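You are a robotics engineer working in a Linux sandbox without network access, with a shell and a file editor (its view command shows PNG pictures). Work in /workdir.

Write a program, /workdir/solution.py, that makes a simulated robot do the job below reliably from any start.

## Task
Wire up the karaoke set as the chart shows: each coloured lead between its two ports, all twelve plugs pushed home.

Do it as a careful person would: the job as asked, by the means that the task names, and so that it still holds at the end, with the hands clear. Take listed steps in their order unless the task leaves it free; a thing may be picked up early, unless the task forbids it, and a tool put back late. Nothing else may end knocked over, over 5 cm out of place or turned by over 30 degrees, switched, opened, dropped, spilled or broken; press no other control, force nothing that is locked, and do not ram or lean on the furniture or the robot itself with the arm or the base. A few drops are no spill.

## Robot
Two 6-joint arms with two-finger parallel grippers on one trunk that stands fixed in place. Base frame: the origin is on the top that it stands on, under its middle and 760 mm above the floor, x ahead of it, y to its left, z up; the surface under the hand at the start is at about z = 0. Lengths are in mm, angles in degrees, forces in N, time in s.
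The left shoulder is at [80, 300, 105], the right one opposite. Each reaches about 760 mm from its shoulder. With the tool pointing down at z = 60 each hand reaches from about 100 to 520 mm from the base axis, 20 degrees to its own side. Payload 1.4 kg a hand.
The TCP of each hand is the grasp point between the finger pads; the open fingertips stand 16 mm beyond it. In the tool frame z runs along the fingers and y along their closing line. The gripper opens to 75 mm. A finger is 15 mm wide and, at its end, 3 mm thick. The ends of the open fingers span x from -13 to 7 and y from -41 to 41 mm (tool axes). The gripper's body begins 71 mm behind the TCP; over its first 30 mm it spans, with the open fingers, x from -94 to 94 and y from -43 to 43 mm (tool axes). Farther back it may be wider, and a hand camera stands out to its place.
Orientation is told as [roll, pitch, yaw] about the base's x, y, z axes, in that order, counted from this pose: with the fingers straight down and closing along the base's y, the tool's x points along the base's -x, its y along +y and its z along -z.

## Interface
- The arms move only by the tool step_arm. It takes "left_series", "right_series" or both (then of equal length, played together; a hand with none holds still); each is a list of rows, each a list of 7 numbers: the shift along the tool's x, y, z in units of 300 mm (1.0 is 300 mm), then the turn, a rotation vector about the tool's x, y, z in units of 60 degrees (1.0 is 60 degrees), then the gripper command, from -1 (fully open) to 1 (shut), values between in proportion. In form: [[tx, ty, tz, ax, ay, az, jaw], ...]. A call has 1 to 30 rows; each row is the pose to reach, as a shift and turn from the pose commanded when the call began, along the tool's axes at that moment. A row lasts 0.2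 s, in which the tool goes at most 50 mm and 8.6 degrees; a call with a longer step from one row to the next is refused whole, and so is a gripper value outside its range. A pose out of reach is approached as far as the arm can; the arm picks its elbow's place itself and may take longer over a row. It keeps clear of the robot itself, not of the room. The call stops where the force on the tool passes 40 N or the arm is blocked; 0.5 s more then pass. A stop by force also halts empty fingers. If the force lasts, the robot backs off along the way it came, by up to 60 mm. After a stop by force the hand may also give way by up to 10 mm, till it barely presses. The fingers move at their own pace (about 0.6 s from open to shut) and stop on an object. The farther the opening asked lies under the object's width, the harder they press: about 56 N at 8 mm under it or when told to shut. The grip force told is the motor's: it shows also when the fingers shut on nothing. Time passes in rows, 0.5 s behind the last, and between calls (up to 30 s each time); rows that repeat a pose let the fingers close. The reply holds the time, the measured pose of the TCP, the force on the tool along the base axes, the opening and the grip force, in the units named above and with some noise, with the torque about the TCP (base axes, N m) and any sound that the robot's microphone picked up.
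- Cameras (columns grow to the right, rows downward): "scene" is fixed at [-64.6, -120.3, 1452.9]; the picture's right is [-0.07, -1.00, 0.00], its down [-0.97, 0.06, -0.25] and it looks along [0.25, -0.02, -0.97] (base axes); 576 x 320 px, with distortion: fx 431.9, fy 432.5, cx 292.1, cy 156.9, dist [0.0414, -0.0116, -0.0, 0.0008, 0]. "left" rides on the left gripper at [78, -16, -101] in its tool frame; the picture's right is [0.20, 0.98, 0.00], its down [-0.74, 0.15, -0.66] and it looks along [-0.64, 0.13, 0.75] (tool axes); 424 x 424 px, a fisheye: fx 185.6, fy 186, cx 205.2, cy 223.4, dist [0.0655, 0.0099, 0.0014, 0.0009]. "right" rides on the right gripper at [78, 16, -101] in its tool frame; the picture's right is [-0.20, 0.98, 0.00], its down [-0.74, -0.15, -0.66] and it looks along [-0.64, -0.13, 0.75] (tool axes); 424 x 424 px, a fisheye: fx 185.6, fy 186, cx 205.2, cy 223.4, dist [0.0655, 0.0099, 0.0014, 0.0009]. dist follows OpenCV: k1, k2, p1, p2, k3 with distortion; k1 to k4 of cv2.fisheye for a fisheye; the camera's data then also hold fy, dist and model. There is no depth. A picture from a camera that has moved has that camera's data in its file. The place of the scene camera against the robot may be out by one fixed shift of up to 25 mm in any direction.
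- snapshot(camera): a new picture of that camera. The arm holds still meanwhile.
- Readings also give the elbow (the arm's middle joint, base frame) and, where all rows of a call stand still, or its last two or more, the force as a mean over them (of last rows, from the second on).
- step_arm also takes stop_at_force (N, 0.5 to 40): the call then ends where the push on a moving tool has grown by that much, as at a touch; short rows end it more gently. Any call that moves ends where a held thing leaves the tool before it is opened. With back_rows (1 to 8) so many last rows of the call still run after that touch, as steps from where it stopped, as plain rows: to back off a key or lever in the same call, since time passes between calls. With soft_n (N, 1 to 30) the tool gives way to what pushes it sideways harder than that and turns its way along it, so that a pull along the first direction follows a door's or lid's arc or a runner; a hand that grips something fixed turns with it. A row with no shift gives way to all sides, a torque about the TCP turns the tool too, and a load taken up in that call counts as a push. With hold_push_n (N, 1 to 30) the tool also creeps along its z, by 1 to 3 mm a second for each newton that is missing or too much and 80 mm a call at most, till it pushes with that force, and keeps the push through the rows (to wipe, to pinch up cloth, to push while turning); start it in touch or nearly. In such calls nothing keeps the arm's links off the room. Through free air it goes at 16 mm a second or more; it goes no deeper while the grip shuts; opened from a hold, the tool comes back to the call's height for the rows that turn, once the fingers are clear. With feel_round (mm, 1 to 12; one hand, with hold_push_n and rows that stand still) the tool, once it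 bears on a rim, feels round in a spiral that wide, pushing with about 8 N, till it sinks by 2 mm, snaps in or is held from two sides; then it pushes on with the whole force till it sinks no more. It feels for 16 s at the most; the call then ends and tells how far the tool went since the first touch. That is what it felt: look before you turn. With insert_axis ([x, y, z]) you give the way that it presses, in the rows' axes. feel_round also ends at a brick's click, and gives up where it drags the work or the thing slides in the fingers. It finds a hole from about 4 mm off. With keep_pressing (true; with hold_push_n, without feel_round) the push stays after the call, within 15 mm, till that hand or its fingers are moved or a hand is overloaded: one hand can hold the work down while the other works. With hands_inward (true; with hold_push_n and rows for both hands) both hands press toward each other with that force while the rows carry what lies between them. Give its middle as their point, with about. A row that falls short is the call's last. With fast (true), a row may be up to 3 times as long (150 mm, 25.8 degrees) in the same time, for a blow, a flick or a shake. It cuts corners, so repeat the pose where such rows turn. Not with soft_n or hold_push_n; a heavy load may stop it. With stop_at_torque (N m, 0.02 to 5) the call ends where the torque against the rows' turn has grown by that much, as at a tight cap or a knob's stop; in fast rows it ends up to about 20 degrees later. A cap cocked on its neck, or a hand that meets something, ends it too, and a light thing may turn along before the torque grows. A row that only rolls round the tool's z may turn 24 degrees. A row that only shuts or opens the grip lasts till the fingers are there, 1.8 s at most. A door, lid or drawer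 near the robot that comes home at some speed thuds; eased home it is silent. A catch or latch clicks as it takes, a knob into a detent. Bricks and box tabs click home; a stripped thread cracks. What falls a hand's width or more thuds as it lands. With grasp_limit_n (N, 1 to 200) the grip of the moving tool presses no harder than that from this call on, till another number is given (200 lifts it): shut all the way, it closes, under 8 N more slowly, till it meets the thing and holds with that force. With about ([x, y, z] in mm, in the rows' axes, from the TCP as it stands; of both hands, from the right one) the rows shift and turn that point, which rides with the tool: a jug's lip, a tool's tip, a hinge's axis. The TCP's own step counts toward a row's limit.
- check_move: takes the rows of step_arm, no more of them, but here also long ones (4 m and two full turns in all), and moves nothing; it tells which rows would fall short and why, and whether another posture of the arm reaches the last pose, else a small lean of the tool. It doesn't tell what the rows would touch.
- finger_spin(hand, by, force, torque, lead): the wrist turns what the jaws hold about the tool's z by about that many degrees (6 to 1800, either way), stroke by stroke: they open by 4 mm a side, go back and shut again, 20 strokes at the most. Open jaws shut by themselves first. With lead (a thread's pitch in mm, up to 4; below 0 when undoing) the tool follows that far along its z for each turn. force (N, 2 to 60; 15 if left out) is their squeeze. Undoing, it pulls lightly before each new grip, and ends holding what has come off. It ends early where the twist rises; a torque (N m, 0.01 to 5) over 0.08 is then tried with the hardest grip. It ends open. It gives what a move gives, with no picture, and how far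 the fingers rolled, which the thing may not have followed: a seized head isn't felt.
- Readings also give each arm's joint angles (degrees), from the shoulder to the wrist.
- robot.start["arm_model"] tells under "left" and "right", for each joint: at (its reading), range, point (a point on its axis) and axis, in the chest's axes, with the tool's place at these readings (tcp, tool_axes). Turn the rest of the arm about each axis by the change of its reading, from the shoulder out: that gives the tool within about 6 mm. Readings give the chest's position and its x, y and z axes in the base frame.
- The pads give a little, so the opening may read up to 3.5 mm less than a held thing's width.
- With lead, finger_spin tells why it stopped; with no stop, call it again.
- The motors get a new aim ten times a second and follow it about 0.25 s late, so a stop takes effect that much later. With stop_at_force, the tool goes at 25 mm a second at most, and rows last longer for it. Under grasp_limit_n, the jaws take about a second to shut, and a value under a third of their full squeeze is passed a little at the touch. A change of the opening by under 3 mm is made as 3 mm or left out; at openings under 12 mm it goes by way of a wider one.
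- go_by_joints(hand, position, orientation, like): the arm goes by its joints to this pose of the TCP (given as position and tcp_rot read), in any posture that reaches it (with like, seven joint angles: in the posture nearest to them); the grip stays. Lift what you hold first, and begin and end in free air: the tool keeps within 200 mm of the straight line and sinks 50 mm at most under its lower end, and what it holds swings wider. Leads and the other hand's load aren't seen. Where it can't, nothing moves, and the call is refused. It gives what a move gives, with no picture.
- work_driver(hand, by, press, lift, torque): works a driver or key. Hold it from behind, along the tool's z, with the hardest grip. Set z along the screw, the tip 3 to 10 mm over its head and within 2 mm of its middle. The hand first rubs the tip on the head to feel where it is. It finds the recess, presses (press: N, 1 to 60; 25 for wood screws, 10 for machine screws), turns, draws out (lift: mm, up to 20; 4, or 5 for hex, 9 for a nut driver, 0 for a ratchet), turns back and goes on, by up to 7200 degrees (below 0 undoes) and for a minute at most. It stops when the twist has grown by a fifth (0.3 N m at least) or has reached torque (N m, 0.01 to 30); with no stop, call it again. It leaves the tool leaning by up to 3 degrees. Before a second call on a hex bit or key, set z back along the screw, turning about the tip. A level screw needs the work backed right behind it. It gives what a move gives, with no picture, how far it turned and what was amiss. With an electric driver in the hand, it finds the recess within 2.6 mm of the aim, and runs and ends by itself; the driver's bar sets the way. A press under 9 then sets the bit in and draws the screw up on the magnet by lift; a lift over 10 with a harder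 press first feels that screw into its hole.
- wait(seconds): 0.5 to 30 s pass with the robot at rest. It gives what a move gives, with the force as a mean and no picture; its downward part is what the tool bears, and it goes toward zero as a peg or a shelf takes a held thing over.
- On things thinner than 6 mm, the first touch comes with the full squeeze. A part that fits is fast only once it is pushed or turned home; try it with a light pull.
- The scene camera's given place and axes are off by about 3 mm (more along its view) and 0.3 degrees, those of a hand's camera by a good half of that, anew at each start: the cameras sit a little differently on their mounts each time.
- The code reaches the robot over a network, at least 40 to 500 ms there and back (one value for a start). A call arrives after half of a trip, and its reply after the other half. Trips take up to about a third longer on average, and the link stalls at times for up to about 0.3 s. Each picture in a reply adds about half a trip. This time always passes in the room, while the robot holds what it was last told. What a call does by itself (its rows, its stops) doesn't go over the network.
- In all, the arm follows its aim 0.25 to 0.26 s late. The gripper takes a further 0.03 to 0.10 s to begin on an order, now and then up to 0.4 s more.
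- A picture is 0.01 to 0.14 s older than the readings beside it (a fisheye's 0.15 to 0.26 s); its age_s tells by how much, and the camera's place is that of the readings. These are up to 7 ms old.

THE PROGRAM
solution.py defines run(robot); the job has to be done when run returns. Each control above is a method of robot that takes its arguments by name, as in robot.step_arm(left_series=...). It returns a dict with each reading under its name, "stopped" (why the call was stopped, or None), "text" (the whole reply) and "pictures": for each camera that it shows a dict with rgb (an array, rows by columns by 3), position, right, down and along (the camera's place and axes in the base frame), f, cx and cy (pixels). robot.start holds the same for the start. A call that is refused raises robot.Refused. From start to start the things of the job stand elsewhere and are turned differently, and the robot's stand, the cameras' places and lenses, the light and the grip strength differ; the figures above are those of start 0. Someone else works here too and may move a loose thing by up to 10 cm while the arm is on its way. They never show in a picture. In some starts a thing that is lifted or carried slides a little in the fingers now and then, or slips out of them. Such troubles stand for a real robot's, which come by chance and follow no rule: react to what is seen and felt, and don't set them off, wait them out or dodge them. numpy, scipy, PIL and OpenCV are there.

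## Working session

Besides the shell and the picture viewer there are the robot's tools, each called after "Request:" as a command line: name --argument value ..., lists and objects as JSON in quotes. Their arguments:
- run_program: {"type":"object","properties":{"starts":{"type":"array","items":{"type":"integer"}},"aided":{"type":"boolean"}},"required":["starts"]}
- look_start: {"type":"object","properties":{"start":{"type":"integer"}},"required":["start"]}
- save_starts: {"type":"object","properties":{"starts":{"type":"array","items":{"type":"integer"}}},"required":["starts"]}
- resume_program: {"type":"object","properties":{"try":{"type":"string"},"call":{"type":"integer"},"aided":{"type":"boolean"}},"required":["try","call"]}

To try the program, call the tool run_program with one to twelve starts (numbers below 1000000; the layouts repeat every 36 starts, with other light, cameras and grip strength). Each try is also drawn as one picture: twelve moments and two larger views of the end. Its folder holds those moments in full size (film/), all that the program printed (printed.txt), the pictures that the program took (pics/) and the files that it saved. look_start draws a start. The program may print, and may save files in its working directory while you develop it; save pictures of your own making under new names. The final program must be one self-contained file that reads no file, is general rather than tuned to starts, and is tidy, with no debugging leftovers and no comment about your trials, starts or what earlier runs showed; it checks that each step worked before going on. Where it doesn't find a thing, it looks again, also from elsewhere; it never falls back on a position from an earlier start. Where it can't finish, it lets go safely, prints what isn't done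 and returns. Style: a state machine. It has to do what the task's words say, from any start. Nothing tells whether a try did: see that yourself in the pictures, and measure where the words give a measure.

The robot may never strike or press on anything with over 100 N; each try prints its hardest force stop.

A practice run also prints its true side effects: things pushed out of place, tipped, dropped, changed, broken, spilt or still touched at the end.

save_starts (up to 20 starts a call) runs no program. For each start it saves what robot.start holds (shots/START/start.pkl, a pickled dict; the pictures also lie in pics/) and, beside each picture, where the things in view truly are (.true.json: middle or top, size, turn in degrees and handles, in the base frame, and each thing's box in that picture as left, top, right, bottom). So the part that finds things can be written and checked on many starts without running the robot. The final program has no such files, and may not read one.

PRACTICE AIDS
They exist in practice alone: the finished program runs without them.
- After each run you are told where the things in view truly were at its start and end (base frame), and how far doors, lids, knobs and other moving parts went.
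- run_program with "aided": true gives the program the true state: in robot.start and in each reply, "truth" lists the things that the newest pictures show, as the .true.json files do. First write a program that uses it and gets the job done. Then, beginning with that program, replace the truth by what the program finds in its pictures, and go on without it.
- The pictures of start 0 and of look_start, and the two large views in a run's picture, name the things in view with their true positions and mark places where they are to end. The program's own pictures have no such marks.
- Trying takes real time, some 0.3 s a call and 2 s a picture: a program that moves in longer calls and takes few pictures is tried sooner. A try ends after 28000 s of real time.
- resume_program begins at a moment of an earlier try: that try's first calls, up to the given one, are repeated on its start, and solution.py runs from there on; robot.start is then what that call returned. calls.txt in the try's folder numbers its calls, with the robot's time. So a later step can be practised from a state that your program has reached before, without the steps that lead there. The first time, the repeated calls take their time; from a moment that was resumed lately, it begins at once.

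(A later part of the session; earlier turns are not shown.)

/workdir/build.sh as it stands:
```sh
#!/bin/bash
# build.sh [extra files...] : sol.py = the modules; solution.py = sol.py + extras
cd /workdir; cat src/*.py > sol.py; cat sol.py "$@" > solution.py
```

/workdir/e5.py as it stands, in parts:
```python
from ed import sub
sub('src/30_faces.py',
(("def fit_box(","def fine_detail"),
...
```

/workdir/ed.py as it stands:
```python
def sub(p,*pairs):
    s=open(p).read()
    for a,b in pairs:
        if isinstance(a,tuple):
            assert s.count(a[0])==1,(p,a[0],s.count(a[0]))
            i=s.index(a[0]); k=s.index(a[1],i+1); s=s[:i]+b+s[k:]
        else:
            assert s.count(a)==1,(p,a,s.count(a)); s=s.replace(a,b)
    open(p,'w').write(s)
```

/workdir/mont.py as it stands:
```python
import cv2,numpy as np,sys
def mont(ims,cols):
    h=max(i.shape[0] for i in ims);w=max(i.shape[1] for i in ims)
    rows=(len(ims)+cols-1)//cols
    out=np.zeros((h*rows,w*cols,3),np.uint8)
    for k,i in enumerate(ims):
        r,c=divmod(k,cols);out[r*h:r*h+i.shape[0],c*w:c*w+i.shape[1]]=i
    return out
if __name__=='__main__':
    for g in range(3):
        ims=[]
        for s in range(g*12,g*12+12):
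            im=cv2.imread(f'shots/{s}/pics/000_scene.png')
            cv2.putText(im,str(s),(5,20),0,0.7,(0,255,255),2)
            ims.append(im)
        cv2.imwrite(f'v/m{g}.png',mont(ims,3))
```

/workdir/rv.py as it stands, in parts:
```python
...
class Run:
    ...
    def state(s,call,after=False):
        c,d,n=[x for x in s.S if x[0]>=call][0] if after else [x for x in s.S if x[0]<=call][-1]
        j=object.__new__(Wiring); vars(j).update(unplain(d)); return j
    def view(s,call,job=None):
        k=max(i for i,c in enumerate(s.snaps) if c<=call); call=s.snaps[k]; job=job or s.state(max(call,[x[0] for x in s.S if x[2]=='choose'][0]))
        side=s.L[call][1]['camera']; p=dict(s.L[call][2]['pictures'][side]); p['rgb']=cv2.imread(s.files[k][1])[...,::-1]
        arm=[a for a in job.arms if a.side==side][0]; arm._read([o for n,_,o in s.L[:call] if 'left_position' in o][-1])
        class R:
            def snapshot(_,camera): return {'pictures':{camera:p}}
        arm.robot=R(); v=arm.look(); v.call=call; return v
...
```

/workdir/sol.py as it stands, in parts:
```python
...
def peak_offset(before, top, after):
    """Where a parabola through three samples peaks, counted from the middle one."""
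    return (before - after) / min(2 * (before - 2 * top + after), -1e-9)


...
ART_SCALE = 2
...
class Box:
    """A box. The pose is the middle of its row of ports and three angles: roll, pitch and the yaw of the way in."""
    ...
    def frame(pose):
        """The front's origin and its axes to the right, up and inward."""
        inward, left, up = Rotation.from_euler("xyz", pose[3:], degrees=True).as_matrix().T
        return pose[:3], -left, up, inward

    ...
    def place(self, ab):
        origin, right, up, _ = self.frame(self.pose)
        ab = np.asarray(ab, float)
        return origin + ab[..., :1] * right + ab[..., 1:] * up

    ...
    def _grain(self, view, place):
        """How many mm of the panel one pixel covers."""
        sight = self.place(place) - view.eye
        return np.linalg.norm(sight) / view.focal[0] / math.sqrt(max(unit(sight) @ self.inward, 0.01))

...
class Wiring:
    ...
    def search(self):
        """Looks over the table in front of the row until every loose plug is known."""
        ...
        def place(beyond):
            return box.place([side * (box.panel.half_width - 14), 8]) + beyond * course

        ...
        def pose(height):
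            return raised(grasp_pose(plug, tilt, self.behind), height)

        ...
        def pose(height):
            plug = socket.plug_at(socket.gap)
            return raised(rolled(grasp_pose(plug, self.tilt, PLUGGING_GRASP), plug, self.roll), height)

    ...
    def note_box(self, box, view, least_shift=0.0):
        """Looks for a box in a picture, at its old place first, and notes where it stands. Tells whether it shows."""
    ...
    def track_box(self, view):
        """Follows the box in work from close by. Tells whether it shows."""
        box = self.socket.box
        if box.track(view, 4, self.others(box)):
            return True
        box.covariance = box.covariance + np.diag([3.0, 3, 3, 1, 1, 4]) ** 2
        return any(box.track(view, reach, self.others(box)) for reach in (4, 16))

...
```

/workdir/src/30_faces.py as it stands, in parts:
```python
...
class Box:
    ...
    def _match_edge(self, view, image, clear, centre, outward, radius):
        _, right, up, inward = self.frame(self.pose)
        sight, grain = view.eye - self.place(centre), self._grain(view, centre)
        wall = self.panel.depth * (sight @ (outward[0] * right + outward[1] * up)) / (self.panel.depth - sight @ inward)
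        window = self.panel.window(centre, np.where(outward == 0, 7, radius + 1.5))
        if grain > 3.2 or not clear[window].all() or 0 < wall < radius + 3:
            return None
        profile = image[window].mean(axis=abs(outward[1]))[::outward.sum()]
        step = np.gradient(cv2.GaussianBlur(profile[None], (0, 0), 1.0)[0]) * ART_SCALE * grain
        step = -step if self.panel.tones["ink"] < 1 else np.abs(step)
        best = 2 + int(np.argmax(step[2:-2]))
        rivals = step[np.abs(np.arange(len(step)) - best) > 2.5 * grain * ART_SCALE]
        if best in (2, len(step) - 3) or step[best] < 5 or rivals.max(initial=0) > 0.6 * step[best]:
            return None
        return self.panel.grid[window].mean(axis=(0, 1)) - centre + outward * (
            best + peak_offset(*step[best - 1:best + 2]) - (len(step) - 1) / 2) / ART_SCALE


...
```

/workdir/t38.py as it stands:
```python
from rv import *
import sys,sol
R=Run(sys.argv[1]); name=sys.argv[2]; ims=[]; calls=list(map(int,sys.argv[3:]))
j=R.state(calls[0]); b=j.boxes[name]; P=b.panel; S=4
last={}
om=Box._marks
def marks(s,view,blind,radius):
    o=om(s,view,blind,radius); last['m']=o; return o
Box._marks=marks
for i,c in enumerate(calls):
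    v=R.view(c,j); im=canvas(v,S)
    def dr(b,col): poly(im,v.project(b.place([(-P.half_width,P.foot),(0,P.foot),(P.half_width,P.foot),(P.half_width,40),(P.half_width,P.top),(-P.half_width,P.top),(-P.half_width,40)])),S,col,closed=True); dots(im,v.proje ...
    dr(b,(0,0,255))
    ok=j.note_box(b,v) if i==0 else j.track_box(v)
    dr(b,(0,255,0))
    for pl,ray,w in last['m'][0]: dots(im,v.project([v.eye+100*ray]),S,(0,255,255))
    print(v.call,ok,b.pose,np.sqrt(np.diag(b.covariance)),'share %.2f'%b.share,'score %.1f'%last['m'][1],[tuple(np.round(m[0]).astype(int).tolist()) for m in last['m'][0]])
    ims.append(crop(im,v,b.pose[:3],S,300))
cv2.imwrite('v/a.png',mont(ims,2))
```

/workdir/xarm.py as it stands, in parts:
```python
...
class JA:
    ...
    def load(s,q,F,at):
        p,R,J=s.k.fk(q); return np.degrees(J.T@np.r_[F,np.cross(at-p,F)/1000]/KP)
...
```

```bash
cd /workdir && cat > t40.py <<'E'
import re,sys,numpy as np
rows=[]
for d in sys.argv[1:]:
    L=open(d+'/trace.txt').read().split('\n'); i=0
    for i,l in enumerate(L):
        if ' ENTER ' in l:
            seq=[]; k=i+1
            while k<len(L) and ' PUSH ' not in L[k] and 'RECOVER' not in L[k]:
                m=re.search(r'(gap|P[\d.]+ >) (\S+) side (\S+) up (\S+)',L[k])
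                if m: seq.append((m[1][0],*map(float,m.groups()[1:])))
                k+=1
            if k>=len(L) or 'RECOVER' in L[k]: continue
            k+=1; res='?'; first=None
            while k<len(L):
                m=re.search(r'seen (\S+) miss',L[k])
                if m and first is None: first=float(m[1])
                if 'BACK_OFF' in L[k]: res='MISS'; break
                if 'VERIFY' in L[k] or 'RECOVER' in L[k]: res='ok'; break
                k+=1
            p=[n for n,s in enumerate(seq) if s[0]=='P']
            if len(p)<2: continue
            a,b=seq[p[0]-1],seq[p[0]+1]
            rows.append((np.hypot(b[2]-a[2],b[3]-a[3]),d[5:],l.split()[0],' '.join(l.split()[2:]),res,a[1:],b[1:],seq[p[1]][1:],first))
rows.sort(key=lambda r:-max(r[0],np.hypot(*r[6][1:])))
for r in rows:
    if r[4]!='ok' or max(r[0],np.hypot(*r[6][1:]))>1.9: print('%.1f'%r[0],'%.1f'%np.hypot(*r[6][1:]),*r[1:])
print(len(rows))
E
python t40.py runs/039* runs/040* runs/041* runs/045*
```

```text
7.3 9.4 045_start102 468 the green plug for MICS B left MISS (-2.0, 0.9, -2.3) (-9.5, -0.9, -9.4) (-11.4, -1.6, -4.9) 11.1
8.3 9.3 040_start37 730 the green plug for MIXER MIC 2 right ok (-1.2, -2.1, -0.3) (-8.9, -4.3, -8.3) (-15.7, -2.0, -6.5) 15.2
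9.1 8.3 040_start39 1017 the orange plug for MIXER OUT R right ok (-2.3, 0.3, 0.8) (-8.5, -0.3, -8.3) (-15.0, -0.0, -7.1) 15.8
6.6 7.0 045_start102 450 the green plug for MICS B left MISS (-1.0, 1.1, -0.4) (-9.3, 0.3, -7.0) (-12.1, 0.2, -3.5) 10.2
6.4 6.1 045_start102 432 the green plug for MICS B left MISS (-2.5, 0.6, 0.3) (-9.8, 0.6, -6.1) (-11.3, 0.1, -2.6) 11.2
5.9 5.6 041_start66 504 the yellow plug for MICS A left ok (-1.9, -0.2, 0.3) (-6.3, 0.5, -5.6) (-8.6, -1.1, -1.2) 15.2
0.8 5.5 041_start66 814 the purple plug for MUSIC L right MISS (3.4, -1.8, 5.9) (2.8, -1.3, 5.3) (2.5, -1.3, 4.6) -2.5
5.4 2.6 040_start58 877 the blue plug for LEFT IN left ok (0.3, -1.0, 2.6) (-3.9, 0.3, -2.6) (-9.2, -0.6, -2.8) 15.0
4.7 5.3 041_start66 320 the orange plug for MIXER OUT R right ok (-2.3, 0.2, -0.7) (-3.5, -1.2, -5.2) (-5.5, -1.3, -2.1) 12.8
5.3 1.5 041_start94 234 the purple plug for MIXER MUSIC L right ok (0.2, 1.7, 3.4) (-2.3, -0.5, -1.4) (-4.0, -0.1, -1.7) 7.7
5.1 2.1 041_start94 769 the blue plug for LEFT IN left ok (0.3, -0.3, 3.0) (-3.2, -0.1, -2.1) (-8.5, -0.8, -2.3) 16.4
5.0 2.0 045_start56 776 the blue plug for LEFT IN left ok (0.2, -0.8, 3.0) (-4.8, -0.1, -2.0) (-10.2, -0.9, -2.4) 18.1
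5.0 2.6 041_start52 797 the blue plug for LEFT IN left ok (-0.3, 0.3, 2.4) (-4.9, -0.1, -2.6) (-10.6, 0.1, -3.0) 17.2
5.0 4.9 041_start66 433 the green plug for MICS B left ok (-2.7, 1.1, -0.2) (-8.3, -0.6, -4.9) (-13.5, -2.0, -0.6) 20.2
4.4 4.8 045_start102 939 the green plug for MICS B left ok (-2.7, -0.6, -0.3) (-7.7, -1.4, -4.6) (-14.9, -2.6, -0.6) 21.7
4.6 2.8 040_start79 197 the purple plug for MIXER MUSIC L left ok (-1.2, -0.2, 1.9) (-3.7, -0.6, -2.7) (-6.3, -1.2, -2.9) 10.2
4.4 2.1 045_start53 131 the purple plug for MIXER MUSIC L left ok (-0.5, -0.8, 2.3) (-3.7, -0.2, -2.1) (-6.6, -0.6, -2.0) 10.5
2.8 4.4 040_start79 499 the blue plug for MIXER OUT L left ok (-2.9, 1.7, -2.3) (-7.9, -0.1, -4.4) (-13.4, 0.1, -4.5) 18.4
4.3 2.1 040_start39 824 the blue plug for LEFT IN left ok (0.4, -0.9, 2.1) (-5.3, 0.0, -2.1) (-10.0, 0.1, -2.9) 18.6
4.1 3.9 045_start102 486 the green plug for MICS B left MISS (-3.2, 0.2, 0.3) (-10.1, 0.7, -3.8) (-11.7, 0.6, -0.9) 9.8
4.1 2.2 045_start46 634 the orange plug for RIGHT IN right ok (-0.3, 0.8, 1.8) (-5.1, -0.5, -2.1) (-10.3, -0.7, -2.9) 18.6
3.9 0.5 045_start102 754 the red plug for MUSIC R right ok (2.2, -1.0, 3.7) (-1.3, -0.5, -0.2) (-2.9, -1.6, -0.2) 7.1
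3.8 1.7 039_start65 638 the yellow plug for MICS A left ok (-1.8, -1.7, 1.1) (-3.2, 1.6, -0.7) (-7.0, 1.8, -0.7) 12.8
3.6 0.4 040_start37 248 the green plug for MIXER MIC 2 right MISS (-2.5, -1.0, 3.1) (-3.6, 0.0, -0.4) (-3.6, 0.2, -0.0) 3.8
3.6 2.2 041_start52 200 the purple plug for MIXER MUSIC L left ok (-1.2, -0.9, 1.4) (-4.2, -0.4, -2.2) (-7.5, -1.4, -2.1) 11.6
3.2 3.5 045_start53 747 the red plug for MUSIC R right ok (-2.3, 0.2, -0.3) (-3.7, 0.9, -3.4) (-7.4, 0.8, -0.9) 9.8
1.6 3.4 045_start56 101 the red plug for MIXER MUSIC R right MISS (2.4, 1.8, 4.7) (2.2, 1.0, 3.3) (1.9, 1.6, 3.1) -2.0
3.4 1.8 041_start94 467 the purple plug for MUSIC L right ok (-1.4, -0.0, 1.7) (-4.7, 0.5, -1.7) (-7.0, -1.1, -2.4) 11.1
3.4 1.9 045_start46 457 the purple plug for MUSIC L right ok (1.5, -0.2, 5.3) (1.9, -0.4, 1.9) (1.5, -0.6, 1.8) 6.7
3.4 1.6 045_start53 669 the green plug for MICS B left ok (-1.3, -0.6, 1.7) (-3.4, 0.7, -1.4) (-7.3, 0.2, -1.9) 14.0
3.0 3.3 041_start62 336 the blue plug for MIXER OUT L right ok (-2.2, -0.9, -1.4) (-6.5, 1.8, -2.8) (-12.3, 2.1, -2.0) 22.3
3.3 3.1 040_start37 362 the purple plug for MIXER MUSIC L right ok (-2.1, -0.5, 0.2) (-5.2, -0.1, -3.1) (-9.5, 0.2, -3.2) 12.5
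3.2 1.3 039_start43 802 the blue plug for LEFT IN left ok (-2.4, -0.0, 1.9) (-7.0, 0.3, -1.3) (-11.4, 2.7, -1.3) 13.2
1.3 3.2 045_start102 127 the red plug for MIXER MUSIC R right MISS (2.7, 0.3, 4.3) (2.4, 0.7, 3.1) (2.2, 0.7, 3.2) -2.2
1.5 3.1 045_start56 344 the purple plug for MIXER MUSIC L right ok (-1.3, -0.3, -1.6) (-4.1, -0.3, -3.1) (-8.1, 0.2, -3.3) 11.2
3.0 1.7 041_start94 418 the green plug for MIXER MIC 2 right ok (-2.2, -0.7, 1.2) (-3.9, 0.7, -1.5) (-6.5, 0.6, -0.8) 14.6
3.0 1.4 041_start66 251 the green plug for MIXER MIC 2 right ok (-2.4, 0.6, 1.5) (-4.0, -0.3, -1.4) (-6.5, -0.9, -0.4) 15.9
3.0 2.7 040_start39 206 the green plug for MIXER MIC 2 right ok (-2.0, -0.2, 0.3) (-4.6, 0.1, -2.7) (-7.3, 1.5, -1.0) 14.7
3.0 2.2 045_start46 365 the orange plug for MIXER OUT R right ok (-2.3, 1.2, 0.1) (-3.9, -0.9, -2.0) (-5.3, -0.0, -1.4) 13.3
1.6 2.9 040_start37 228 the green plug for MIXER MIC 2 right MISS (-3.0, 0.6, -1.8) (-3.7, -0.5, -2.9) (-4.2, 0.0, -2.8) 3.8
2.9 0.9 040_start39 616 the orange plug for RIGHT IN right ok (0.1, 0.2, 2.3) (-5.5, -0.8, -0.4) (-10.3, -2.4, -0.8) 14.7
2.8 2.5 045_start46 681 the blue plug for LEFT IN left ok (-2.0, -0.2, 0.3) (-4.1, 0.2, -2.5) (-9.4, -0.0, -3.4) 15.9
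2.6 2.2 040_start58 350 the blue plug for MIXER OUT L right ok (-1.6, -0.1, 0.4) (-4.7, 1.2, -1.9) (-10.3, 1.1, -0.3) 20.3
2.6 1.1 045_start46 544 the red plug for MUSIC R right ok (-0.1, 1.4, 1.3) (-3.1, 0.3, -1.1) (-4.8, -0.2, -1.2) 9.6
2.6 1.7 039_start43 672 the red plug for MUSIC R right ok (-2.0, 0.5, 1.1) (-4.0, 0.7, -1.5) (-7.1, -0.0, -0.6) 11.5
2.1 2.6 041_start62 247 the purple plug for MIXER MUSIC L right ok (-2.6, -0.6, -0.6) (-5.2, 0.0, -2.6) (-9.4, 1.0, -2.9) 13.1
2.6 2.1 045_start102 794 the orange plug for RIGHT IN right ok (-0.5, 0.5, 0.4) (-7.0, -0.1, -2.1) (-11.4, -1.0, -2.5) 18.4
2.6 0.9 039_start65 761 the blue plug for LEFT IN left ok (-1.4, -0.0, 2.3) (-1.4, 0.9, -0.1) (-4.9, 0.7, -2.1) 13.4
2.6 1.3 045_start46 586 the yellow plug for MICS A left ok (-2.3, 1.5, -0.1) (-4.5, -0.9, -1.0) (-8.0, -0.7, -0.4) 15.2
2.5 1.7 039_start65 165 the blue plug for MIXER OUT L right ok (-2.2, -0.6, 0.5) (-4.6, 0.9, -1.5) (-9.3, 0.3, 0.0) 18.6
2.5 1.7 040_start79 643 the green plug for MICS B left ok (-1.7, -1.0, 0.7) (-4.0, -0.3, -1.7) (-8.0, -0.7, -1.4) 14.1
1.5 2.4 045_start56 407 the blue plug for MIXER OUT L right ok (-1.6, -0.1, -0.9) (-5.2, 0.2, -2.4) (-11.5, 1.0, -2.9) 18.7
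1.7 2.4 041_start66 368 the purple plug for MIXER MUSIC L right MISS (1.1, 2.0, 3.6) (1.3, 1.1, 2.1) (0.8, 1.4, 2.0) -1.0
2.3 1.1 039_start65 206 the green plug for MIXER MIC 2 right ok (-2.2, 0.4, 1.2) (-3.9, 0.3, -1.1) (-4.9, -0.6, -0.2) 11.7
2.3 1.2 040_start37 778 the green plug for MIXER MIC 2 right ok (-1.7, -2.4, -1.2) (-4.5, -0.1, -1.2) (-8.5, 0.2, 0.3) 14.1
2.3 1.2 041_start62 157 the orange plug for MIXER OUT R right ok (-2.4, 0.9, 0.9) (-3.2, 0.0, -1.2) (-4.4, 0.5, -1.0) 9.4
2.3 1.9 040_start37 210 the green plug for MIXER MIC 2 right MISS (-2.9, 0.5, 0.0) (-3.5, -1.1, -1.6) (-3.9, -0.8, -1.2) 3.6
1.6 2.3 039_start43 345 the blue plug for MIXER OUT L left ok (-2.2, 0.2, -0.8) (-4.9, -0.5, -2.2) (-8.8, 0.4, -1.3) 14.0
1.5 2.2 040_start79 864 the orange plug for RIGHT IN right ok (-2.3, -0.8, -0.6) (-5.2, -0.8, -2.1) (-9.5, -0.4, -2.7) 15.6
2.2 1.6 039_start43 548 the green plug for MICS B left ok (-1.7, 0.6, 0.6) (-3.6, 0.2, -1.6) (-7.7, -0.3, -1.2) 13.7
2.2 2.0 045_start102 268 the green plug for MIXER MIC 2 right ok (-1.1, 0.2, 0.2) (-4.4, -0.2, -2.0) (-6.6, -0.2, 0.1) 16.1
2.2 1.8 040_start37 584 the yellow plug for MICS A left ok (-1.7, -0.0, 0.4) (-5.6, -0.6, -1.7) (-8.5, -0.9, -0.4) 14.8
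2.2 0.4 045_start46 500 the green plug for MICS B left ok (-3.2, 1.0, -2.2) (-6.1, -0.2, -0.4) (-11.5, -0.3, -0.7) 20.1
2.1 1.3 040_start58 166 the orange plug for MIXER OUT R right ok (-1.5, 1.0, 0.4) (-2.5, -0.3, -1.3) (-4.5, -0.4, -0.7) 10.2
1.1 2.1 041_start66 1098 the orange plug for RIGHT IN right ok (-1.0, 0.3, -1.2) (-5.4, -0.5, -2.0) (-11.1, -0.8, -1.6) 18.3
2.0 1.5 041_start62 205 the red plug for MIXER MUSIC R right ok (-2.4, -0.6, 0.3) (-4.0, 0.3, -1.5) (-6.1, 0.3, -0.5) 9.9
2.0 0.8 040_start37 404 the orange plug for MIXER OUT R right ok (-2.6, 0.4, 1.3) (-2.7, 0.3, -0.7) (-3.5, 0.3, -0.5) 10.9
2.0 0.7 040_start58 947 the orange plug for RIGHT IN right ok (-2.9, -0.2, 1.4) (-7.4, -0.3, -0.6) (-12.9, -1.4, -0.7) 18.2
0.2 2.0 041_start66 834 the purple plug for MUSIC L right ok (-0.2, -1.2, -1.3) (-1.1, -1.4, -1.4) (-1.8, -1.6, -1.5) 5.5
2.0 1.9 041_start62 518 the green plug for MICS B left ok (-2.0, 0.3, -0.1) (-5.7, -0.7, -1.8) (-11.8, -0.8, -0.8) 19.3
1.9 0.8 041_start52 351 the blue plug for MIXER OUT L left ok (-2.8, 0.1, 1.1) (-3.3, 0.2, -0.8) (-5.3, 0.5, -1.1) 12.6
1.3 1.1 040_start37 192 the green plug for MIXER MIC 2 right MISS (-2.2, -0.1, -1.0) (-3.2, 1.0, -0.4) (-3.7, 1.3, -0.6) 3.5
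178
```

```bash
cd /workdir && cat rv.py; cat t39.py; cat src/60_room.py
```

```text
import pickle,json,glob,os,numpy as np,cv2
from sol import *
from mont import mont
np.set_printoptions(precision=1,suppress=True,linewidth=200)
def unplain(o,memo=None):
    memo={} if memo is None else memo
    if isinstance(o,dict) and '__cls' in o:
        if id(o) not in memo:
            memo[id(o)]=x=object.__new__(globals()[o['__cls']]); vars(x).update({k:unplain(v,memo) for k,v in o.items() if k!='__cls'})
            if isinstance(x,Box): x.panel=PANELS[x.name]
        return memo[id(o)]
    if isinstance(o,dict): return {k:unplain(v,memo) for k,v in o.items()}
    if isinstance(o,list): return [unplain(v,memo) for v in o]
    return o
class Run:
    def __init__(s,name):
        s.d=glob.glob(f'runs/{name}*')[0]; s.L=pickle.load(open(s.d+'/log.pkl','rb')); s.S=pickle.load(open(s.d+'/states.pkl','rb'))
        s.snaps=[i for i,x in enumerate(s.L) if x[0]=='snapshot']
        s.files=sorted((int(os.path.basename(f).split('_')[0]),f) for f in glob.glob(s.d+'/pics/*.png') if not os.path.basename(f).startswith('000'))
        assert len(s.files)==len(s.snaps),(len(s.files),len(s.snaps))
    def state(s,call,after=False):
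        c,d,n=[x for x in s.S if x[0]>=call][0] if after else [x for x in s.S if x[0]<=call][-1]
        j=object.__new__(Wiring); vars(j).update(unplain(d)); return j
    def view(s,call,job=None):
        k=max(i for i,c in enumerate(s.snaps) if c<=call); call=s.snaps[k]; job=job or s.state(max(call,[x[0] for x in s.S if x[2]=='choose'][0]))
        side=s.L[call][1]['camera']; p=dict(s.L[call][2]['pictures'][side]); p['rgb']=cv2.imread(s.files[k][1])[...,::-1]
        arm=[a for a in job.arms if a.side==side][0]; arm._read([o for n,_,o in s.L[:call] if 'left_position' in o][-1])
        class R:
            def snapshot(_,camera): return {'pictures':{camera:p}}
        arm.robot=R(); v=arm.look(); v.call=call; return v
def canvas(v,S=3): return cv2.resize(np.uint8(255*np.clip(v.rgb[...,::-1]/230,0,1)**.8),None,fx=S,fy=S,interpolation=cv2.INTER_CUBIC)
def poly(im,uv,S,col=(0,0,255),closed=False): cv2.polylines(im,[np.int32(((np.asarray(uv)+.5)*S-.5)*16)],closed,col,1,cv2.LINE_AA,4)
def dots(im,uv,S,col=(0,0,255)):
    for p in np.asarray(uv): cv2.circle(im,tuple(np.int32(((p+.5)*S-.5)*16)),20,col,-1,cv2.LINE_AA,4)
def crop(im,v,pt,S,h):
    c=np.int32(v.project(pt)*S); im=cv2.copyMakeBorder(im,h,h,h,h,0); c=np.clip(c,0,im.shape[0]-2*h-1); o=im[c[1]:c[1]+2*h,c[0]:c[0]+2*h][::-1,::-1].copy()
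    cv2.putText(o,str(v.call),(4,16),0,.55,(0,255,255),1); return o
class Fake:
    class Refused(Exception): pass
    n=0
    def check_move(s,**k): s.n+=1; return {'text':'ok'}
from rv import *
import sys
for name in sys.argv[1:]:
    R=Run(name)
    for i,(c,d,n) in enumerate(R.S):
        if n!='carry': continue
        j=R.state(c); b=j.socket.box
        if len(b.panel.ports)>1: continue
        ver=[k for k in range(i,len(R.S)) if R.S[k][2]=='verify']
        if not ver: continue
        end=[x[0] for x in R.S[i:] if x[2] in('push','recover')][0]; out=[]; p0=b.pose.copy()
        ref=R.state(R.S[ver[0]+1][0]).boxes[b.name].pose
        for m,k in enumerate([k for k in R.snaps if c<k<=end]):
            v=R.view(k,j); ok=j.note_box(b,v) if m==0 else j.track_box(v)
            out.append('%s%.0f,%.0f,%.0f,%.0f'%('H' if v.tool_position[2]>100 else '',*(b.pose-ref)[[0,1,2,5]])+('' if ok else 'X'))
        print(name,b.name,'survey %.0f,%.0f,%.0f |'%tuple((p0-ref)[[0,1,5]]),*out,sep='  ')
# ---------------------------------------------------------------- keeping clear

TRAVEL_HEIGHTS = (65, 100, 135, 175, 215)
TRAVEL_MARGIN = 12.0
CORD_MARGIN, PLUG_SPACING = 24.0, 38.0  # how far from a cord, and from the next plug, a plug is easy to take
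LANE = 300.0  # an x at which a hand can pass between the robot's trunk and the boxes


def cuboid(low, high):
    """Points on the faces of a cuboid."""
    grid = np.array(list(product(*[np.linspace(a, b, math.ceil((b - a) / 14) + 1) for a, b in zip(low, high)])))
    return grid[np.any((grid == low) | (grid == high), axis=1)]


FINGER = np.unique(np.vstack([between(part, 3) for part in FINGER_PARTS]), axis=0)
HAND_BODY = np.vstack([cuboid((-94, -43, -100), (2, 43, -56)), cuboid((-74, -35, -135), (-14, 35, -100)),
                       cuboid((-138, -35, -270), (-10, 35, -130))])
CAMERA_BODY = cuboid((-17, -17, -17), (17, 17, 17)) @ turn([0, -40, 0]).T + [78, 0, -101]


def hand_shape(arm, opening, held=None):
    """Points on a hand and on the plug that it holds, in the tool's frame."""
    finger = FINGER + [0, opening / 2, 0]
    parts = [finger, finger * [1, -1, 1], HAND_BODY, CAMERA_BODY - [0, 16 * arm.outward, 0]]
    if held:
        parts.append(np.linspace(held.middle, held.tip, 6) @ HAND_FRAME)
    return np.vstack(parts)


class Block:
    """An upright cuboid that the hands keep clear of."""

    def __init__(self, middle, yaw, size):
        self.middle, self.axes, self.half = middle, turn([0, 0, yaw]), np.array(size) / 2

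    @classmethod
    def of_box(cls, box):
        panel = box.panel
        middle = box.pose[:3] * [1, 1, 0] + heading(box.yaw) * panel.depth / 2
        return cls(middle, box.yaw, [panel.depth, 2 * panel.half_width, 2 * (PORT_HEIGHT + panel.top)])

    @classmethod
    def of_plug(cls, plug):
        middle = plug.middle - plug.axis * BOOT_LENGTH / 2
        return cls(middle, plug.yaw, [BODY_LENGTH + BOOT_LENGTH, 2 * plug.radius, 2 * plug.radius])

    def distance(self, points):
        outside = np.abs((points - self.middle) @ self.axes) - self.half
        return np.min(np.linalg.norm(np.maximum(outside, 0), axis=1) + np.minimum(outside.max(axis=1), 0))


TABLE = Block(np.zeros(3), 0, [3000, 3000, 10])  # with the cords that lie on it


def clearance(shape, poses, blocks):
    """How near a shape comes to any block in any of the poses."""
    return min([block.distance(position + shape @ axes.T) for position, axes in poses for block in blocks
                if np.linalg.norm(block.middle - position) < np.linalg.norm(block.half) + 200], default=100.0)


def routes(start, goal):
    """Ways between two poses, the shortest first: up, across and down, by way of the lane or not."""
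    def turning_point(pose, height, by_lane):
        position, axes = pose
        ahead = unit(np.cross(axes[:, 1], UP))
        back = (position[0] - LANE) * ahead[0] if by_lane else 0
        return position - back * ahead + max(height - position[2], 0) * UP, axes

    def length(route):
        return np.linalg.norm(np.diff([position for position, _ in route], axis=0), axis=1).sum()

    ways = [[start, turning_point(start, height, first), turning_point(goal, height, second), goal]
            for height, first, second in product(TRAVEL_HEIGHTS, (False, True), (False, True))]
    return [way for _, way in sorted({round(length(way), 3): way for way in ways}.items())]


def route_margin(shape, route, blocks):
    """By how much a route keeps clearer of the blocks than it has to. Near its ends it may come as close as they are."""
    ends = [(pose[0], clearance(shape, [pose], blocks)) for pose in (route[0], route[-1])]
    margin = math.inf
    for (here, axes), (there, turned) in zip(route, route[1:]):
        swing = turn_of(turned @ axes.T)
        for share in np.linspace(0, 1, 2 + int(np.linalg.norm(there - here) / 15 + np.linalg.norm(swing) / 6)):
            position = here + share * (there - here)
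            needed = min([TRAVEL_MARGIN] + [room - 2 + 0.03 * np.linalg.norm(position - end) for end, room in ends])
            margin = min(margin, clearance(shape, [(position, turn(share * swing) @ axes)], blocks) - needed)
            if margin < -TRAVEL_MARGIN:
                return margin
    return margin


def grasp_pose(plug, tilt, behind):
    """The tool's pose with the fingertips level with the plug's underside, so far behind the middle of its body."""
    axes = tool_axes(tilt, plug.yaw)
    pad = axes @ [-2, 0, 11] * [1, 1, 0]
    lowest = np.min(FINGER[FINGER[:, 1] == 0] @ axes[2])
    return plug.middle - behind * heading(plug.yaw) - pad - (plug.radius + lowest) * UP, axes


def raised(pose, height):
    """A pose shifted upward, or the way that is upward to the hand if that is rolled."""
    position, axes = pose
    return position + height * unit(UP - axes[2, 1] * axes[:, 1]), axes


def rolled(pose, plug, roll):
    """A pose turned about a plug's axis."""
    swing = turn(roll * plug.axis)
    return plug.middle + swing @ (pose[0] - plug.middle), swing @ pose[1]


def cord_line(plug, length):
    """Where a plug and the first stretch of its cord lie, seen from above."""
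    return [plug.middle[:2], (plug.middle - length * heading(plug.yaw))[:2]]


def intrusion(other, plug, target, margin=CORD_MARGIN):
    """How far the cord would come within a margin round another plug if plug were taken to target; 0 if not at all."""
    def distance(corners):
        hull = cv2.convexHull(np.float32(corners))
        return min(-cv2.pointPolygonTest(hull, tuple(map(float, point)), True) for point in cord_line(other, 25))

    present = cord_line(plug, 120)
    return max(min(margin, distance(present) - 4) - distance(present + cord_line(target, 90)), 0)


def clutter(view, plug, along, across):
    """The share of the table round a plug that other leads cover or that a picture does not show."""
    grid = np.array(list(product(np.arange(*along, 2.0), np.arange(-across, across + 1, 2.0), [2.0])))
    pixels = view.project(plug.middle * [1, 1, 0] + grid @ turn([0, 0, plug.yaw]).T)[None]
    colours = view.sample(view.colour, pixels)
    return np.mean((view.sample(view.hidden, pixels) > 0) + (colours > 0) * np.where(colours == plug.label, 0.3, 1))
```

```bash
cd /workdir && cat > t41.py <<'E'
from rv import *
import sys,sol
def make(rule):
    def _match_edge(self, view, image, clear, centre, outward, radius):
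        _, right, up, inward = self.frame(self.pose)
        sight, grain = view.eye - self.place(centre), self._grain(view, centre)
        wall = self.panel.depth * (sight @ (outward[0] * right + outward[1] * up)) / (self.panel.depth - sight @ inward)
        if rule[1]:
            window = self.panel.window(centre-outward*rule[1], np.where(outward == 0, 7, radius + 1.5+rule[1]))
        else: window = self.panel.window(centre, np.where(outward == 0, 7, radius + 1.5))
        if grain > 3.2 or not clear[window].all() or 0 < wall < radius + 3:
            return None
        profile = image[window].mean(axis=abs(outward[1]))[::outward.sum()]
        step = np.gradient(cv2.GaussianBlur(profile[None], (0, 0), 1.0)[0]) * ART_SCALE * grain
        step = -step if self.panel.tones["ink"] < 1 else np.abs(step)
        peaks = [i for i in range(2,len(step)-2) if step[i]>max(5,rule[0]*step.max()) and step[i]>=step[i-1] and step[i]>=step[i+1]]
        if not peaks: return None
        best=peaks[0]
        if step[:2].max()>0.6*step[best]: return None
        return self.panel.grid[window].mean(axis=(0, 1)) - centre + outward * (
            best + peak_offset(*step[best - 1:best + 2]) - (len(step) - 1) / 2) / ART_SCALE
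    return _match_edge
V={'old':Box._match_edge,'i3':make((0.3,0)),'i2':make((0.15,0)),'i3w':make((0.25,1.5))}
res=[]
for name in sys.argv[2:]:
    R=Run(name)
    for i,(c,d,n) in enumerate(R.S):
        if n!='carry': continue
        ends=[x for x in R.S[i+1:] if x[2] in('push','recover')]
        if not ends or ends[0][2]!='push': continue
        j0=R.state(c); ks=[k for k in R.snaps if c<k<=ends[0][0]][:-2]; views=[R.view(k,j0) for k in ks]; row={}
        for key,f in V.items():
            Box._match_edge=f; j=R.state(c); b=j.socket.box; p0=b.pose.copy(); port0=j.socket.port; oks=[]
            for m,v in enumerate(views): oks.append(j.note_box(b,v) if m==0 else j.track_box(v))
            row[key]=((j.socket.port-port0)@j.socket.way,(j.socket.port-port0)@j.socket.left,b.pose[5]-p0[5],b.pose[3],b.pose[4],all(oks))
        res.append((name,c,b.name,j.socket.label,row))
pickle.dump(res,open(sys.argv[1],'wb'))
E
(python t41.py /tmp/e1.pkl 045_start102 045_start46 045_start53 045_start56 041_start52 041_start62 & python t41.py /tmp/e2.pkl 041_start66 041_start94 040_start37 040_start39 040_start58 040_start79; wait) 2>&1 | tail
cat > t42.py <<'E'
import pickle,numpy as np
np.set_printoptions(precision=2,suppress=True,linewidth=200)
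res=pickle.load(open('/tmp/e1.pkl','rb'))+pickle.load(open('/tmp/e2.pkl','rb'))
for grp in (('MIXER',),('MICS','MUSIC'),('LEFT','RIGHT')):
    rs=[r for r in res if r[2] in grp]; print(grp,len(rs))
    for k in rs[0][4]:
        a=np.array([r[4][k] for r in rs],float); print('  %5s'%k,'rms',np.sqrt((a[:,:5]**2).mean(0)),'max',np.abs(a[:,:5]).max(0),'ok',a[:,5].mean())
for r in res:
    a=np.array([v[:3] for v in r[4].values()])
    if np.abs(a[:,0]).max()>5 or np.abs(a[:,2]).max()>2.5: print(*r[:4],*[np.round(x,1) for x in a])
E
python t42.py
```

```text
('MIXER',) 73
    old rms [1.79 3.2  0.64 0.2  2.26] max [ 5.06 14.04  5.1   0.57  5.77] ok 1.0
     i3 rms [1.78 3.19 0.64 0.2  2.31] max [ 5.13 14.02  5.12  0.57  5.77] ok 1.0
     i2 rms [1.79 3.19 0.64 0.2  2.31] max [ 5.16 14.01  5.12  0.57  5.77] ok 1.0
    i3w rms [1.81 3.21 0.65 0.2  2.09] max [ 5.27 14.    5.14  0.56  5.44] ok 1.0
('MICS', 'MUSIC') 48
    old rms [2.76 2.44 1.23 0.54 2.36] max [8.12 3.77 3.16 1.57 4.4 ] ok 1.0
     i3 rms [2.17 2.33 1.25 0.5  2.11] max [7.38 3.54 4.09 1.24 4.39] ok 1.0
     i2 rms [2.19 2.33 1.25 0.52 2.11] max [7.38 3.54 4.08 1.24 4.37] ok 1.0
    i3w rms [1.86 2.32 1.17 0.52 2.09] max [5.81 3.58 4.38 1.36 4.42] ok 1.0
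('LEFT', 'RIGHT') 24
    old rms [3.22 3.11 2.92 0.81 1.97] max [13.7   6.81  5.78  1.8   5.3 ] ok 0.9583333333333334
     i3 rms [3.37 3.02 2.16 0.54 2.25] max [13.94  6.55  3.78  1.49  4.37] ok 1.0
     i2 rms [3.43 2.91 1.96 0.66 2.18] max [13.94  6.38  3.78  1.49  3.91] ok 1.0
    i3w rms [3.38 3.05 2.4  0.67 2.43] max [13.88  6.56  4.39  1.5   4.4 ] ok 1.0
045_start102 426 MICS B [-8.1 -2.9 -2.6] [-0.6 -1.5  0.5] [-0.6 -1.5  0.5] [-0.6 -1.5  0.5]
045_start102 633 LEFT IN [-1.   1.3 -2.6] [-1.2  0.9 -0.8] [-1.2  0.9 -0.8] [-1.2  0.9 -0.9]
045_start102 887 MICS A [3.9 1.4 2.8] [2.3 1.2 4.1] [2.3 1.2 4.1] [1.9 1.2 4.4]
045_start102 933 MICS B [-8.1 -3.5 -2. ] [-2.3 -2.6  0.2] [-2.3 -2.6  0.2] [-2.1 -2.5  0.2]
045_start56 547 MUSIC R [ 5.4 -1.5  0.8] [ 5.1 -1.4  0.6] [ 5.6 -1.6  1.1] [ 5.2 -1.5  0.8]
045_start56 770 LEFT IN [ 0.9 -1.3 -2.5] [ 1.  -1.5 -1.9] [ 0.9 -1.4 -1.5] [ 1.  -1.4 -1.8]
045_start56 812 RIGHT IN [ 2.  -6.8  5.8] [ 2.6 -6.6  3.7] [ 3.1 -6.4  3.2] [ 2.5 -6.6  4.4]
041_start52 741 RIGHT IN [ 1.6 -1.5  4.8] [ 0.7 -1.3  3.5] [ 0.7 -1.3  3.5] [ 1.2 -1.3  4.1]
041_start52 791 LEFT IN [ 2.5  3.6 -0.3] [ 2.2  3.7 -0.9] [2.7 3.1 1.4] [ 1.9  4.3 -3.3]
041_start62 625 MICS A [-4.7 -1.7  2.5] [-7.1 -1.5  3.5] [-7.1 -1.5  3.5] [-5.8 -1.7  3.1]
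041_start62 676 RIGHT IN [ 0.7 -4.8  4.4] [ 0.8 -3.8 -0.2] [ 0.6 -3.7 -0.9] [ 0.6 -4.5  3.3]
041_start62 784 LEFT IN [ 1.4  1.9 -3.7] [ 1.3  2.  -3.8] [ 1.3  2.  -3.8] [ 1.3  1.8 -3.3]
041_start66 427 MICS B [-6.2 -3.5 -1.6] [-2.2 -2.7 -0. ] [-2.2 -2.7 -0. ] [-2.1 -2.7  0. ]
041_start66 498 MICS A [-7.4 -0.8  3.2] [-7.4 -0.6  3. ] [-7.4 -0.6  3. ] [-1.7 -1.6  0.5]
041_start66 1092 RIGHT IN [ 0.6 -3.7  2.4] [ 0.9 -3.7  2.2] [ 1.2 -3.8  2.4] [ 1.1 -3.9  3.4]
041_start94 662 RIGHT IN [ 1.  -3.6  3.5] [ 1.5 -2.9  0.7] [ 1.5 -2.9  0.7] [ 1.5 -2.9  0.7]
041_start94 760 LEFT IN [-13.7   2.8  -1. ] [-13.9   2.7  -1. ] [-13.9   2.7  -1. ] [-13.9   2.7  -0.7]
040_start37 578 MICS A [-1.7 -1.9  1.4] [-2.4 -1.6  1.9] [-2.4 -1.6  1.9] [-4.3 -1.3  2.8]
040_start37 678 RIGHT IN [ 0.3 -2.7  3.5] [ 0.3 -2.7  3.5] [ 0.6 -2.5  2.6] [ 0.6 -2.5  2.6]
040_start39 610 RIGHT IN [ 0.2 -4.7  4.2] [ 0.4 -4.5  3. ] [ 0.8 -4.3  2.1] [ 0.1 -4.5  3.2]
040_start39 1011 MIXER OUT R [  5.1 -14.    5.1] [  5.1 -14.    5.1] [  5.2 -14.    5.1] [  5.3 -14.    5.1]
040_start58 941 RIGHT IN [ 0.2 -4.   2.2] [ 0.9 -4.4  2.7] [ 1.4 -4.   1.5] [ 1.6 -3.9  1.2]
040_start79 858 RIGHT IN [2.5 1.6 3.7] [3.  1.9 2.6] [2.7 2.  2.5] [3.1 1.9 2.9]
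```

```bash
cd /workdir && python - <<'E'
from ed import sub
sub('src/30_faces.py',
(("        best = 2 + int(np.argmax(step[2:-2]))","        return self.panel.grid[window].mean"),
'''        peaks = [at for at in range(2, len(step) - 2) if step[at] >= max(5, 0.2 * step.max(), step[at - 1], step[at + 1])]
        if not peaks or step[:2].max() > 0.6 * step[peaks[0]]:
            return None
        best = peaks[0]
'''),
("    def _match_edge(self, view, image, clear, centre, outward, radius):\n",
 "    def _match_edge(self, view, image, clear, centre, outward, radius):\n        \"\"\"The shift to the first step in brightness on the way out; those beyond it belong to other things.\"\"\"\n"))
E
./build.sh dev.py; python - <<'E'
from rv import *
for n,c in (('041_start66',498),('041_start62',625),('040_start39',1011)):
    R=Run(n); print(n,[k for k in R.snaps if c<k<c+14])
E
python t38.py 041_start66 MICS 501 504 506 508
```

```text
041_start66 [501, 504, 506, 508, 510]
041_start62 [628, 631, 633, 635, 637]
040_start39 [1014, 1017, 1019, 1021, 1023]
501 True [350.5  78.   32.9   0.2   1.3  -1.2] [0.7 0.6 0.1 0.2 0.7 0.4] share 0.83 score 4.5 [(-30, 0), (-30, 0), (-10, 32), (-10, 32), (9, 32), (9, 32), (-30, 17), (-30, 17), (30, 17), (30, 17), (-62, -24), (-42, -24), (-21, -24), (-21, 44), (0, -24), (0, 44), (21, -24), (21, 44), (42, -24), (42, 44), (62, -24), (62, 44), (74, 10), (74, 32)]
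504 True [348.7  74.9  31.5   1.1   0.7   0.5] [0.6 0.2 0.2 0.3 1.1 0.5] share 0.67 score 3.6 [(-30, 0), (-30, 0), (-10, 32), (-10, 32), (9, 32), (9, 32), (30, 17), (30, 17), (-42, -24), (-21, -24), (0, -24), (21, -24), (62, 44), (-74, 10), (74, 10), (74, 32)]
506 True [349.1  76.   31.2   1.3   1.3   0.4] [0.9 0.3 0.2 0.4 1.  0.6] share 0.50 score 1.9 [(9, 32), (9, 32), (30, 17), (30, 17), (0, -24), (21, -24), (62, 44), (74, -12), (74, 10), (74, 32)]
508 True [349.2  75.4  31.1   1.2   2.1   0.2] [0.8 0.3 0.2 0.3 0.8 0.5] share 0.50 score 2.7 [(9, 32), (9, 32), (-30, 17), (-30, 17), (30, 17), (30, 17), (0, -24), (21, -24), (62, 44), (74, -12), (74, 10), (74, 32)]
```

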